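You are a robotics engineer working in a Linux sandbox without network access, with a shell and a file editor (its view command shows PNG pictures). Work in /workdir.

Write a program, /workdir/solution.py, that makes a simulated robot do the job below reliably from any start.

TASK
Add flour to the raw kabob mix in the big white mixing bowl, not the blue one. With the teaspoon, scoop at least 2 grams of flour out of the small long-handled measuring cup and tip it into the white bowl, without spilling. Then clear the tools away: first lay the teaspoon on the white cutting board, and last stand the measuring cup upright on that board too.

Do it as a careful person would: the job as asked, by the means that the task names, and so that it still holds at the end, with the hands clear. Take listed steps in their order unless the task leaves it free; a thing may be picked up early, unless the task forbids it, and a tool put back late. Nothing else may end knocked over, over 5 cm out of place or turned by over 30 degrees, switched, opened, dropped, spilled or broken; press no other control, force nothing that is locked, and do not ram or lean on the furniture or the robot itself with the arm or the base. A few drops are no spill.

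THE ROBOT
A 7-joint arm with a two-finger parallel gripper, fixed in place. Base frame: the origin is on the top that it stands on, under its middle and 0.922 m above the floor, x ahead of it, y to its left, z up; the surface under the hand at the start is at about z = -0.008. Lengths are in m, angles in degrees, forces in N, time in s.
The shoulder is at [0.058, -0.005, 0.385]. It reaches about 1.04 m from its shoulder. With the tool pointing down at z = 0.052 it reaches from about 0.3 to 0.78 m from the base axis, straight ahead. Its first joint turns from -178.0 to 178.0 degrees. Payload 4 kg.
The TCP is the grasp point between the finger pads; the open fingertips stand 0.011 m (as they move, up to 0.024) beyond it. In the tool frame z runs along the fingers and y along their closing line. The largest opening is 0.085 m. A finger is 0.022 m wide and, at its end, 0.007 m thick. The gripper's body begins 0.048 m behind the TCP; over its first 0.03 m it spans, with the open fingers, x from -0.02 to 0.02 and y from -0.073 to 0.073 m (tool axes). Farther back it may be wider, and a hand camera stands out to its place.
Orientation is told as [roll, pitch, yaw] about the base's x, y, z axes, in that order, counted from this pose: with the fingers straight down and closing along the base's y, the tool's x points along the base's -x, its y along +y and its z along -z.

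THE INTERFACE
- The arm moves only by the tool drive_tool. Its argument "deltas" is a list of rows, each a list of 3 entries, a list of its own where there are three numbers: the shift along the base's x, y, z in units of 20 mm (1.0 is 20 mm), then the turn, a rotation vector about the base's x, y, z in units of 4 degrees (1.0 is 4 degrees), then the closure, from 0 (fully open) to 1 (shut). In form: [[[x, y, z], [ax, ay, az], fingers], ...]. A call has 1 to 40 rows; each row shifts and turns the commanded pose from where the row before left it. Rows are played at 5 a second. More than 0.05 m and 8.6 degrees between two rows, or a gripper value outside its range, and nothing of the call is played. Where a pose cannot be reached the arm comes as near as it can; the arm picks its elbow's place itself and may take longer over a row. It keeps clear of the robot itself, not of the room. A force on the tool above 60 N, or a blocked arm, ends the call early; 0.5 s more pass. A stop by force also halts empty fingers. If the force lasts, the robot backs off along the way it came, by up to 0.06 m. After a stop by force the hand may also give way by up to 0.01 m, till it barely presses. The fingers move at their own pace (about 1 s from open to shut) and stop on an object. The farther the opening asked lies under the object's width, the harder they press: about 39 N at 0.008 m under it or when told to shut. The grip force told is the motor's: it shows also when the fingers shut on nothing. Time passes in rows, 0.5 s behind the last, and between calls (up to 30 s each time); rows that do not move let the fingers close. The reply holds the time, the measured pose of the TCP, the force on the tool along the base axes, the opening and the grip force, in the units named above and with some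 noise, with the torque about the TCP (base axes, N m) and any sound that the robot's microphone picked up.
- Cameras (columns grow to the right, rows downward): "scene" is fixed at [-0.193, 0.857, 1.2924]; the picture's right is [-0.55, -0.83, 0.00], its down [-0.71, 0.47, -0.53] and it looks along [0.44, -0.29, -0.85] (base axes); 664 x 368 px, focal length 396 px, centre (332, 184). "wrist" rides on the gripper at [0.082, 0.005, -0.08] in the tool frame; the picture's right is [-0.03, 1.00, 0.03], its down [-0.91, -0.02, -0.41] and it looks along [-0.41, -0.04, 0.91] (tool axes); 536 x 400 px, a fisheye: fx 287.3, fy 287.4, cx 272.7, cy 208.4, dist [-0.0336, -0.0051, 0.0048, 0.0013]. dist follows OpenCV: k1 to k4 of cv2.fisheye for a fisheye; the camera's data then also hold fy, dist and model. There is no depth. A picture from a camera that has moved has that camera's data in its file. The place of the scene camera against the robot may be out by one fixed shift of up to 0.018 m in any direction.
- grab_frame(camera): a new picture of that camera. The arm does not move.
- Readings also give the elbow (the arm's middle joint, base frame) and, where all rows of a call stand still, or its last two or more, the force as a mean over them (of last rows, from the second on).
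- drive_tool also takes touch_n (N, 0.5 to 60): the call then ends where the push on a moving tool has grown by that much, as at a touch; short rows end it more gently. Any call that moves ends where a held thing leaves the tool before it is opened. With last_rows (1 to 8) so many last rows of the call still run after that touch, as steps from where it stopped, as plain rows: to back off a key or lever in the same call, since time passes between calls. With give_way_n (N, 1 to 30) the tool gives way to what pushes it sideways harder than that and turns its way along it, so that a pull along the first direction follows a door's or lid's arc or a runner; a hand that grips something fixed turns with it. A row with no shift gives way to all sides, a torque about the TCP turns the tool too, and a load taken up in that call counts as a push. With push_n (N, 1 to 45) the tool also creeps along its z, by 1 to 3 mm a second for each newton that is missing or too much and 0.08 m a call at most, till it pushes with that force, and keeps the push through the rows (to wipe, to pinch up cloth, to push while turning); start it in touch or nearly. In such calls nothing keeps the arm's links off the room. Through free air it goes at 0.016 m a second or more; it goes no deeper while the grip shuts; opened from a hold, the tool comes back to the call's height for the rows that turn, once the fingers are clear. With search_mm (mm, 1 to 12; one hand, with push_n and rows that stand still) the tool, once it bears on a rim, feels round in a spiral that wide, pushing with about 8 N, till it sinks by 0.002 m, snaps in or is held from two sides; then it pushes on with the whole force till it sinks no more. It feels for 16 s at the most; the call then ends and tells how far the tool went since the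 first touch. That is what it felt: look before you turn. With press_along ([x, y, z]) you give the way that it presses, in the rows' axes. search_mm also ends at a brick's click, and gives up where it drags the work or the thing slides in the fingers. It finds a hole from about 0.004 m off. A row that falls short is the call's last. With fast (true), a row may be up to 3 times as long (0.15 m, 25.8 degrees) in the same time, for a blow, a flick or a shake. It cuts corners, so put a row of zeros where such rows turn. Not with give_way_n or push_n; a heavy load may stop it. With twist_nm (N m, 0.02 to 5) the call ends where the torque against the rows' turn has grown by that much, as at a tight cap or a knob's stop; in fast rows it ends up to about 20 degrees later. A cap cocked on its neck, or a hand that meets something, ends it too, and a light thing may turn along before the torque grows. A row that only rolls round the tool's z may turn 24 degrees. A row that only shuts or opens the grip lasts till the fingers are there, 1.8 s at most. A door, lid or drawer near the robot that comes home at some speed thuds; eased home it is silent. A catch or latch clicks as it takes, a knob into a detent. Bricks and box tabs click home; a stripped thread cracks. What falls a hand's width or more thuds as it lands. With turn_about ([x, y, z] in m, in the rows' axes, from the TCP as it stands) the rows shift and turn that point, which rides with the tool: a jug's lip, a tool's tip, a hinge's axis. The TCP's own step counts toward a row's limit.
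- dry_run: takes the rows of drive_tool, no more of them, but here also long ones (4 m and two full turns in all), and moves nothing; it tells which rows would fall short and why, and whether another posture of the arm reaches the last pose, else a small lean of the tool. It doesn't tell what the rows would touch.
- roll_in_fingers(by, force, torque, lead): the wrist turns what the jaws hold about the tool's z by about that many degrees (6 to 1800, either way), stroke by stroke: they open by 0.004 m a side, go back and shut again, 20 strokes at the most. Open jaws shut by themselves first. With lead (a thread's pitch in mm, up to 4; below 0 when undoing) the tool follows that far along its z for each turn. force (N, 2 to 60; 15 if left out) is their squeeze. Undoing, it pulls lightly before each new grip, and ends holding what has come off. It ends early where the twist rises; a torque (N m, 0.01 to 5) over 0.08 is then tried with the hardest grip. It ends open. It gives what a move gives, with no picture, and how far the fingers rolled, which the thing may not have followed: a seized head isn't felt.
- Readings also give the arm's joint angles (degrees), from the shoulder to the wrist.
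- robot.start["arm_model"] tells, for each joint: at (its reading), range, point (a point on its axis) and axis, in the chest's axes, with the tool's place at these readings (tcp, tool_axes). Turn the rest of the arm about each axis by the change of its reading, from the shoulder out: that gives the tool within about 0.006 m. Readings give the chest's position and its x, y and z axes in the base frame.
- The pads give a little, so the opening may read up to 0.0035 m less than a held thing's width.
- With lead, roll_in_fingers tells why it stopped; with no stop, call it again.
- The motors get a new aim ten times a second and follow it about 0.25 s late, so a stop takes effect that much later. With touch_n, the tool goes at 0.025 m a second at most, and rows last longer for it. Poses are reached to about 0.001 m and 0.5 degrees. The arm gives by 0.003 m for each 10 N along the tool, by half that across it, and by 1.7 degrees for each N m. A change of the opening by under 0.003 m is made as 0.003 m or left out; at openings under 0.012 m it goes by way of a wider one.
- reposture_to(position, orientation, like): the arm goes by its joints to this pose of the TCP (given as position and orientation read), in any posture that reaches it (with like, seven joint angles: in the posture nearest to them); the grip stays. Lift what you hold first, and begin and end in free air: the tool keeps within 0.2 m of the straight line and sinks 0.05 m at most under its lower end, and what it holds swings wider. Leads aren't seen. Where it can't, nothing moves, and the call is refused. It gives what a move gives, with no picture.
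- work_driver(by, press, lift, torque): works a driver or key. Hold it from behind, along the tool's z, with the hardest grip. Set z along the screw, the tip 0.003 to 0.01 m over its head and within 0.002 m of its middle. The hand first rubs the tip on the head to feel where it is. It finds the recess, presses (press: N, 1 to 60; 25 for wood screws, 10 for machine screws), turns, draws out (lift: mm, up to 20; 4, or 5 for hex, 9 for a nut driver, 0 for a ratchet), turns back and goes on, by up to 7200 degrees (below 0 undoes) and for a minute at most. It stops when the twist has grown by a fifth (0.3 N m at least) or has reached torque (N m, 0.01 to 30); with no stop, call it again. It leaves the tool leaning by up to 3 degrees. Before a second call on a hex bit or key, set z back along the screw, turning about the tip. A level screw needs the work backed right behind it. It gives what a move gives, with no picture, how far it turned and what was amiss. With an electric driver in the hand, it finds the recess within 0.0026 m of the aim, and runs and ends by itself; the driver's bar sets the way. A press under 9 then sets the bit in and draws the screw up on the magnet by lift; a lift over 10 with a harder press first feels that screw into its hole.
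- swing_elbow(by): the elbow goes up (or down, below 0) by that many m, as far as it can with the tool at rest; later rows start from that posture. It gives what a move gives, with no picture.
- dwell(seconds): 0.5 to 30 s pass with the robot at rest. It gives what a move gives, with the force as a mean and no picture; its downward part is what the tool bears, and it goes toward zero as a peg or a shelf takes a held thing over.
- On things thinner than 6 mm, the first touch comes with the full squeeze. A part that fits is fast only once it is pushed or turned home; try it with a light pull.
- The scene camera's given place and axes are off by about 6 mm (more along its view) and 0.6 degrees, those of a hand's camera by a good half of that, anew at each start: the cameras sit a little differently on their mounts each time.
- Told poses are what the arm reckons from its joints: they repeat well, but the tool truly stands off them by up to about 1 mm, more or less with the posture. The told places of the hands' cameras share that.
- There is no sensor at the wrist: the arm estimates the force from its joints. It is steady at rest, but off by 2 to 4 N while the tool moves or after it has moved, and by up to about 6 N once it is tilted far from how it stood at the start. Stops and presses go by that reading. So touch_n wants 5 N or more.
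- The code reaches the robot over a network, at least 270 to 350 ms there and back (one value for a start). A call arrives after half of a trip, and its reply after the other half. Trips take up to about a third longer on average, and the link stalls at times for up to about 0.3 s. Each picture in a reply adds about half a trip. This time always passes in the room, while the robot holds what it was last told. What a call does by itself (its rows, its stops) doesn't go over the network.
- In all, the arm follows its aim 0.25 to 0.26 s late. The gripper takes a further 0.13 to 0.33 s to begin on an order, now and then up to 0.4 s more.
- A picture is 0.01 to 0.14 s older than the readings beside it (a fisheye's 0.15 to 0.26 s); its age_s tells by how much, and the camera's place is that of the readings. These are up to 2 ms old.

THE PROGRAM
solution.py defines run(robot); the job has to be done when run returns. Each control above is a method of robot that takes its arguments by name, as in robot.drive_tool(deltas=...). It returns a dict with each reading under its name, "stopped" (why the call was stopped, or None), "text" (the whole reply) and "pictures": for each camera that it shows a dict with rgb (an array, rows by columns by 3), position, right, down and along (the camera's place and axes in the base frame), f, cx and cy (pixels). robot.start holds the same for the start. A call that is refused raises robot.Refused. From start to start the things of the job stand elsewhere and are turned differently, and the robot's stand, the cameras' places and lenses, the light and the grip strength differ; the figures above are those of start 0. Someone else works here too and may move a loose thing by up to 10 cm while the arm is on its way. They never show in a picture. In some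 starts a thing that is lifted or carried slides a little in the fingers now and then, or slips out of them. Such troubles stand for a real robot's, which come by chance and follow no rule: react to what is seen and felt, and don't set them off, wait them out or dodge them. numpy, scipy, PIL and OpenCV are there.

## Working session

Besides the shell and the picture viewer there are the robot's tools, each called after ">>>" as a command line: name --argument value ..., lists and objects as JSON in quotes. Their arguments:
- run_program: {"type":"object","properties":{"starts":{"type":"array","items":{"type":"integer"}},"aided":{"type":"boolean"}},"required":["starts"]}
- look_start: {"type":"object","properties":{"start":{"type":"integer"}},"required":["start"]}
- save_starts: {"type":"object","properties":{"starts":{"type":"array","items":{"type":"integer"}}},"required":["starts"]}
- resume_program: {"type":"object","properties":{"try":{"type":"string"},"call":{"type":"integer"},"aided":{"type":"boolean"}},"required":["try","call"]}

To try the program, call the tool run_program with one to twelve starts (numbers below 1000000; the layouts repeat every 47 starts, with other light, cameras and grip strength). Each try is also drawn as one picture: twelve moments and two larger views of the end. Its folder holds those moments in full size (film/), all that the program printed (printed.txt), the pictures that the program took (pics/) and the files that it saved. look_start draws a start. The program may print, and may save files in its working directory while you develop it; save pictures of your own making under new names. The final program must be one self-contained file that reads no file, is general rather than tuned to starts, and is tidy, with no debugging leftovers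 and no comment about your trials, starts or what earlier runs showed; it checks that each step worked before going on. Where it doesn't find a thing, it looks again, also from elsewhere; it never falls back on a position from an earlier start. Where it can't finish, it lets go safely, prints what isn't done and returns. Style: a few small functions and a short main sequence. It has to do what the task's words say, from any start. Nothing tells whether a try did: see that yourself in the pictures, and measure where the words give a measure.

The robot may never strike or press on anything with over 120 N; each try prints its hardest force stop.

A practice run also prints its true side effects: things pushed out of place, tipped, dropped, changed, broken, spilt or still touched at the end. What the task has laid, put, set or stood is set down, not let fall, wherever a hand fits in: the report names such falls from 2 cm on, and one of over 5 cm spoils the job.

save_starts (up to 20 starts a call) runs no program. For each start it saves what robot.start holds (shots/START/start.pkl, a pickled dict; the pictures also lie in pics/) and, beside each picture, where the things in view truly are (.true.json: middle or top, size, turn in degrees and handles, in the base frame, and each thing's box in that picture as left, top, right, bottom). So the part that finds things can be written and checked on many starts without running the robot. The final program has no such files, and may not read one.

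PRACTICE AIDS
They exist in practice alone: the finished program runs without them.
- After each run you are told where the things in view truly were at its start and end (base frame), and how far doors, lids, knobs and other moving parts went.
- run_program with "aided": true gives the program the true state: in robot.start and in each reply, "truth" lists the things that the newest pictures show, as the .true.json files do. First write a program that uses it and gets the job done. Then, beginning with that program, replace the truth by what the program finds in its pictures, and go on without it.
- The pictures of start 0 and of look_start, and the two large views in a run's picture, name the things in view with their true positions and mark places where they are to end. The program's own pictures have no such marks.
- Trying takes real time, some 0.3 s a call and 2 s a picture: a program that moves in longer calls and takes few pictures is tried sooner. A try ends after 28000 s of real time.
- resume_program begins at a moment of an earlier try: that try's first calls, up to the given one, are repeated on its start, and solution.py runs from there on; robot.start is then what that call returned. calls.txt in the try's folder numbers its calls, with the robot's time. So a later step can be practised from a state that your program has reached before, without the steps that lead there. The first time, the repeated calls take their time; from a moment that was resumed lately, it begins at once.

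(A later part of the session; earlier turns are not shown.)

View /workdir/dev/m.png

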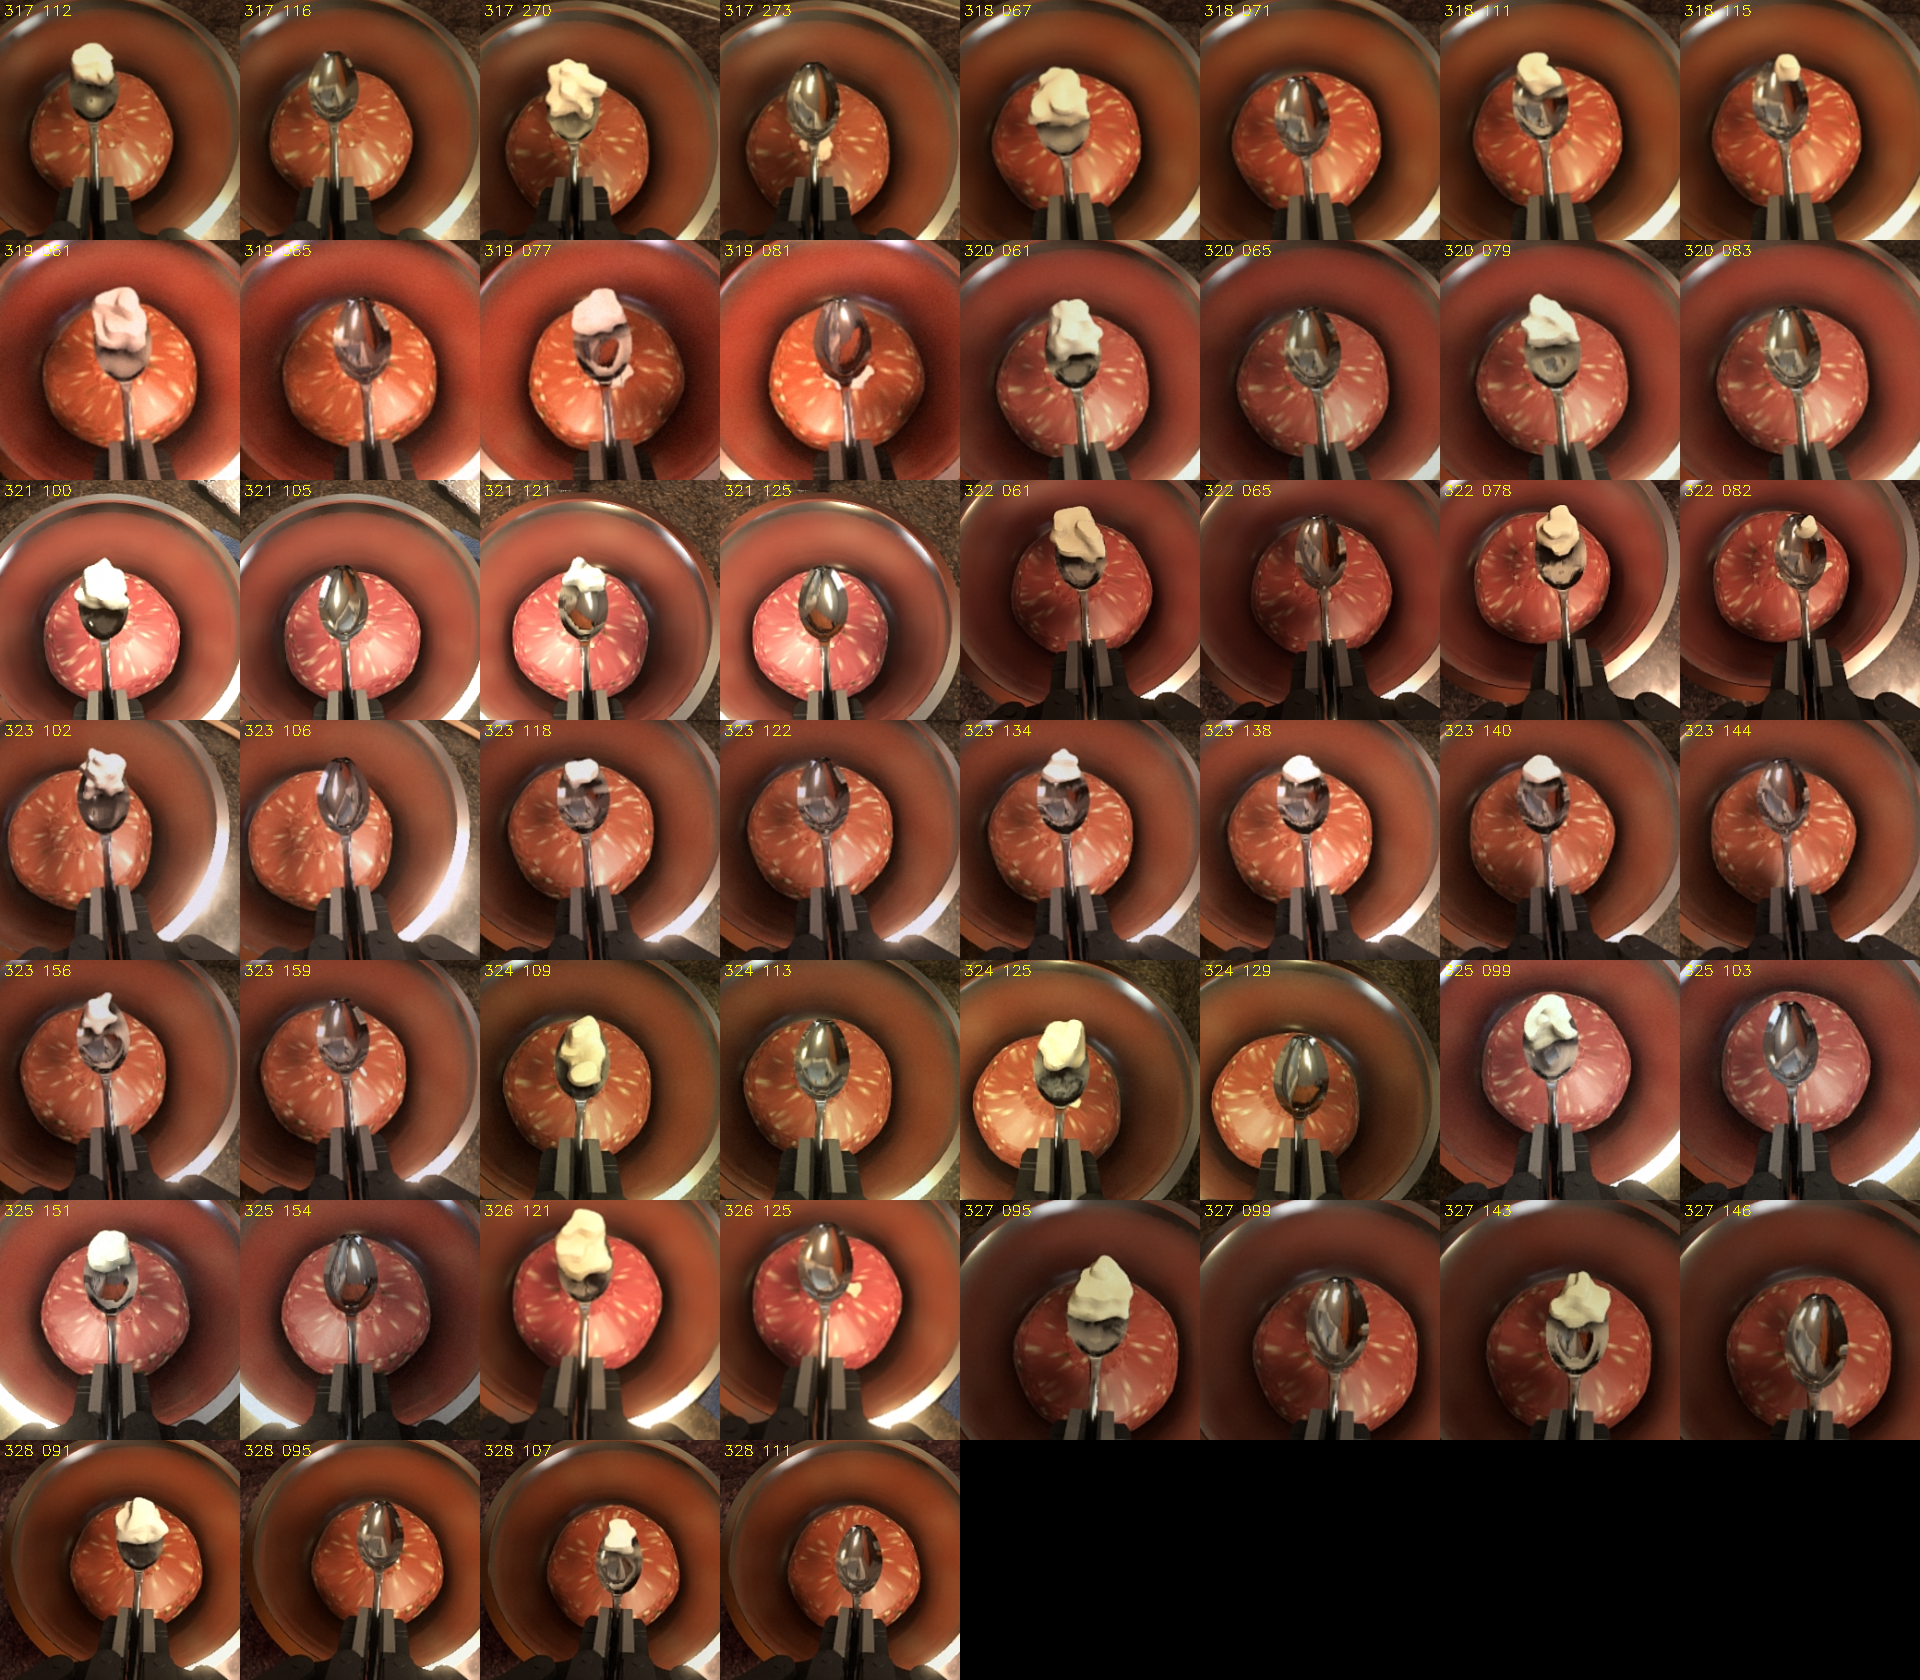

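View /workdir/dev/m2.png

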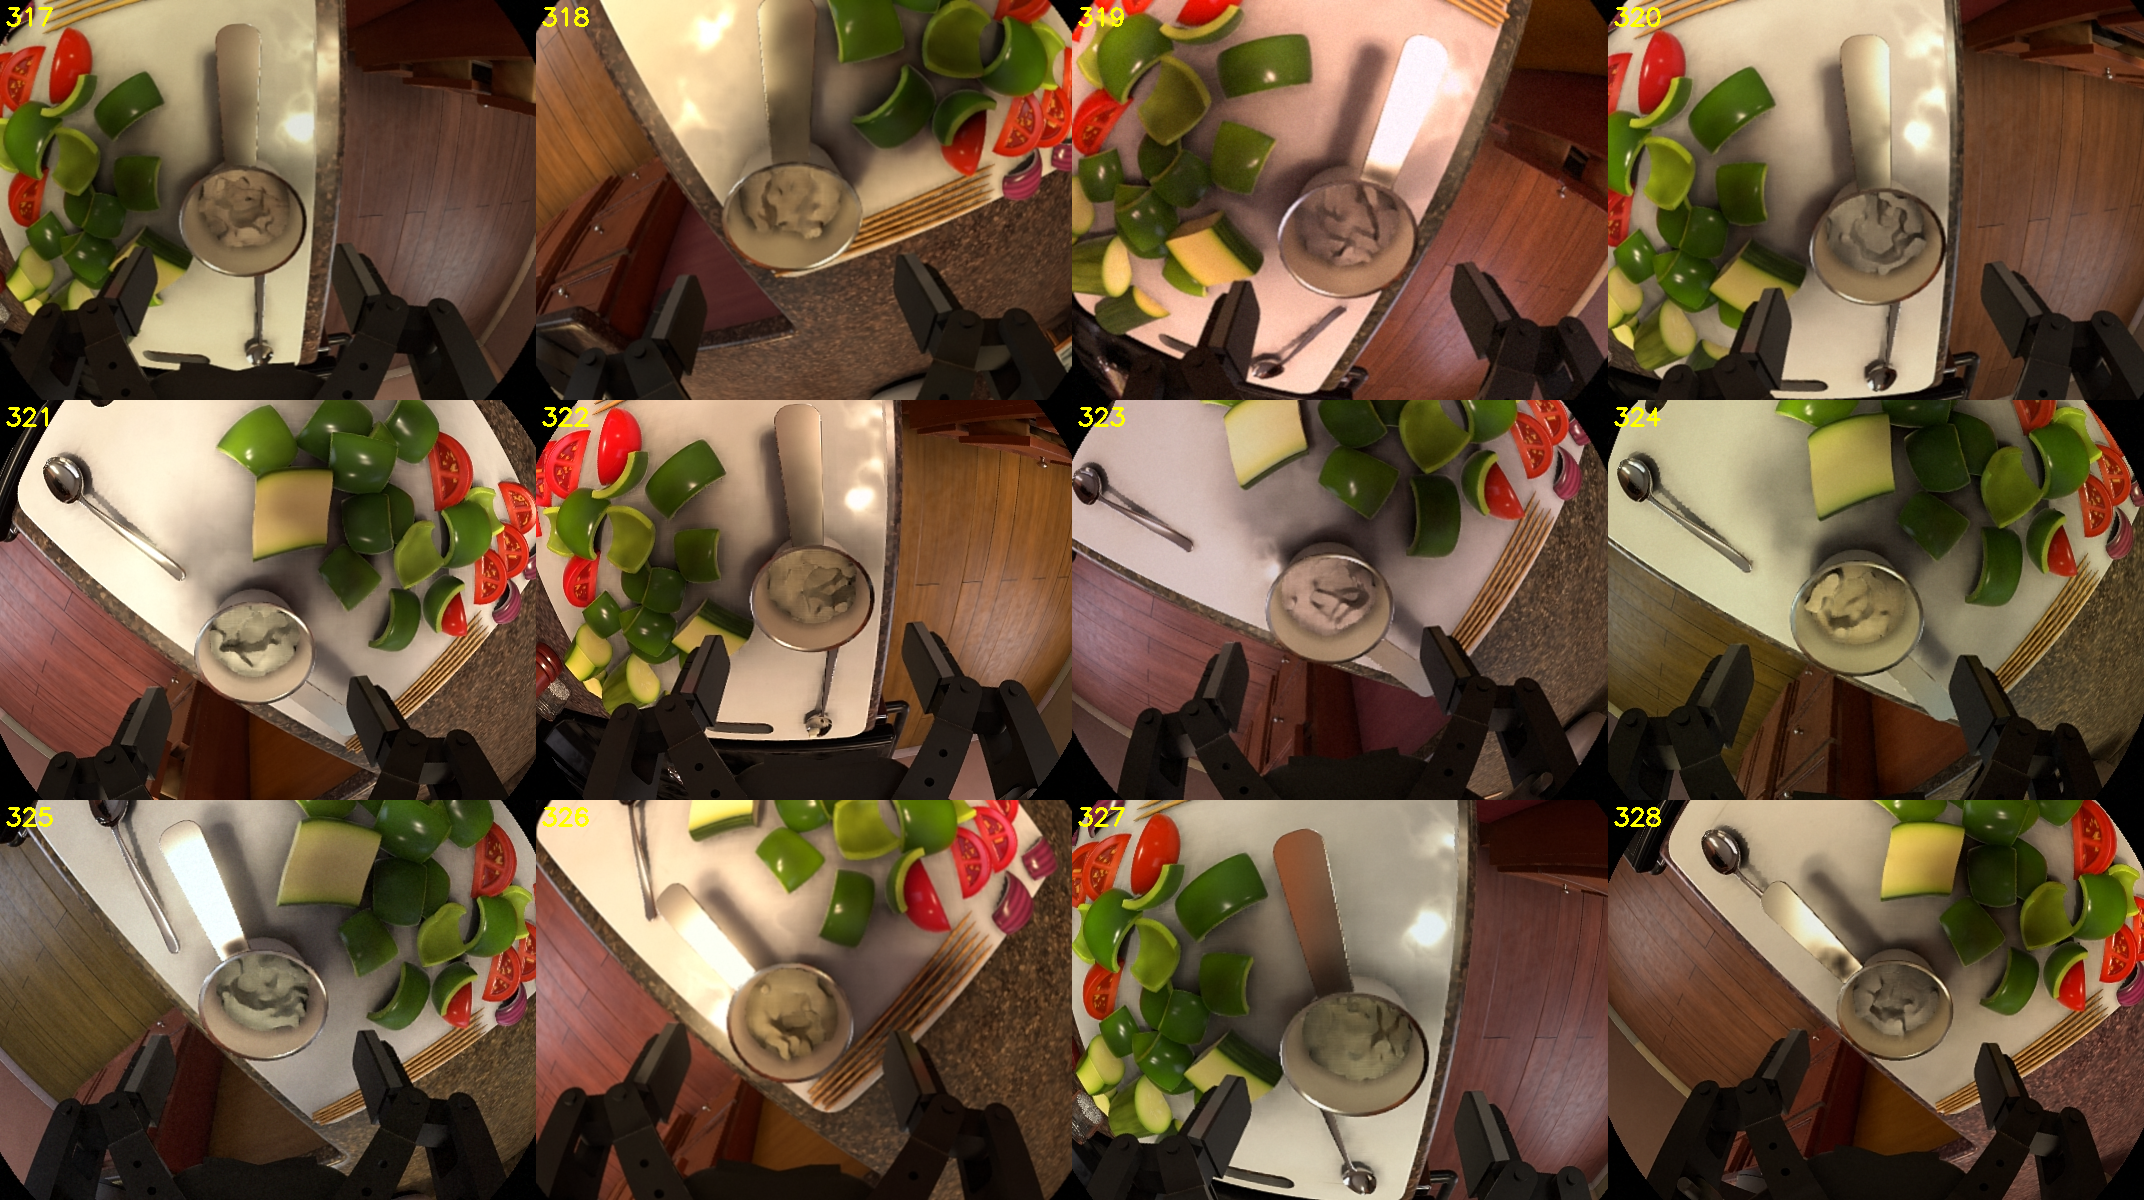

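```bash
cd /workdir && cmp solution.py runs/065_start328/solution.py && cmp solution.py dev/final_v3.py && echo "solution.py = tested build"; grep -nE "open\(|truth|pickle|print\(" solution.py; python3 - <<'E'
import glob,cv2,numpy as np
ims=[]
for n,sl in ((317,slice(9,54)),(324,slice(30,45))):
    for f in sorted(glob.glob(f'/workdir/runs/065_start{n}/pics/*wrist.png'))[sl]:
        im=cv2.resize(cv2.imread(f)[:,68:468],(200,200),interpolation=cv2.INTER_AREA); cv2.putText(im,f"{n} {f.split('/')[-1][:3]}",(3,15),0,.5,(0,255,255),1); ims.append(im)
cv2.imwrite('/workdir/dev/m.png',np.vstack([np.hstack(ims[i:i+10]) for i in range(0,60,10)]))
E
```

```text
solution.py = tested build
1104:                print("Trouble:", trouble)
1125:        print("Not done: the whole job")
1129:        print("Not done: adding the flour")
1131:        print("Not done: laying the teaspoon on the board")
1133:        print("Not done: standing the cup on the board")
```

View /workdir/dev/m.png

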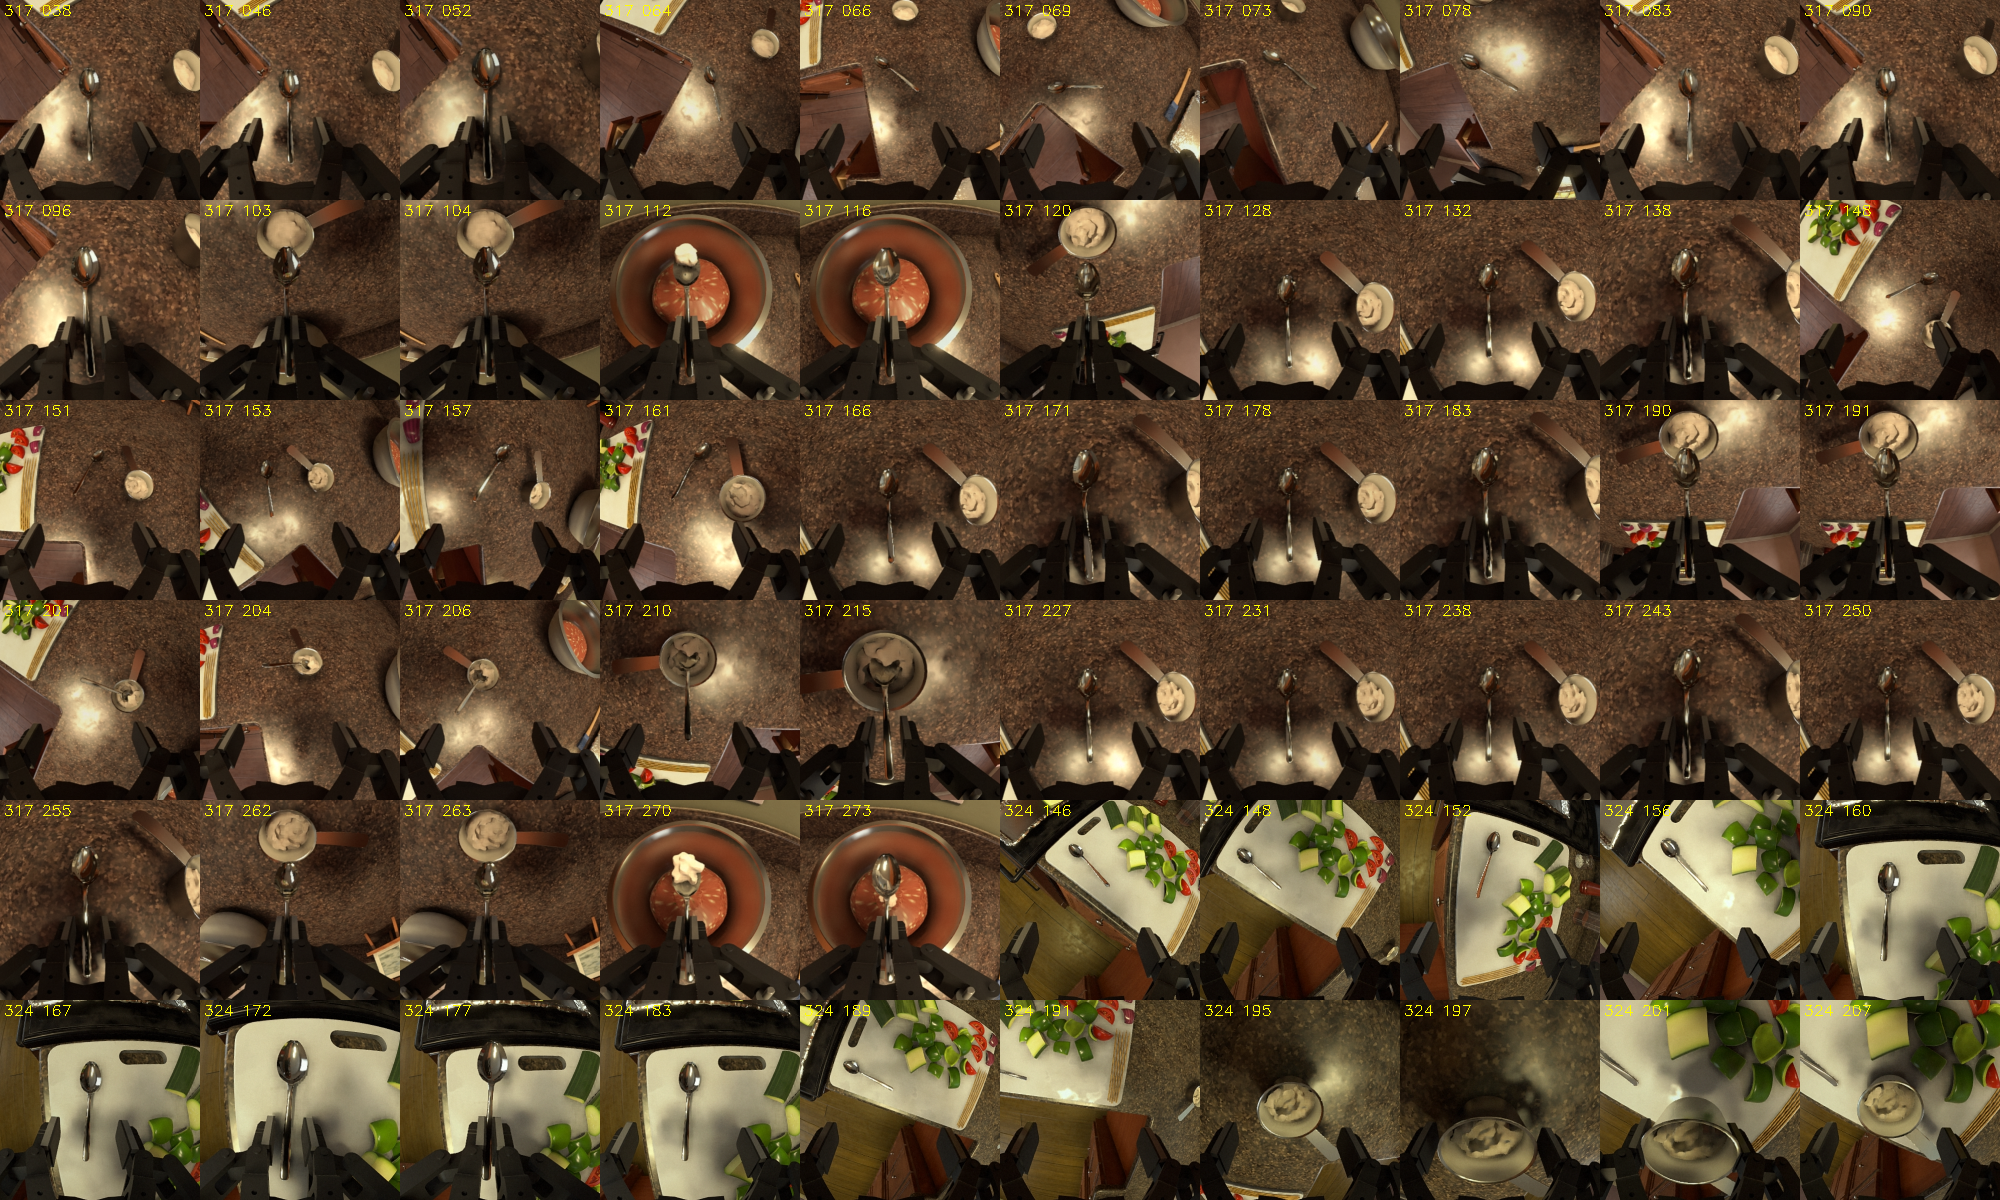

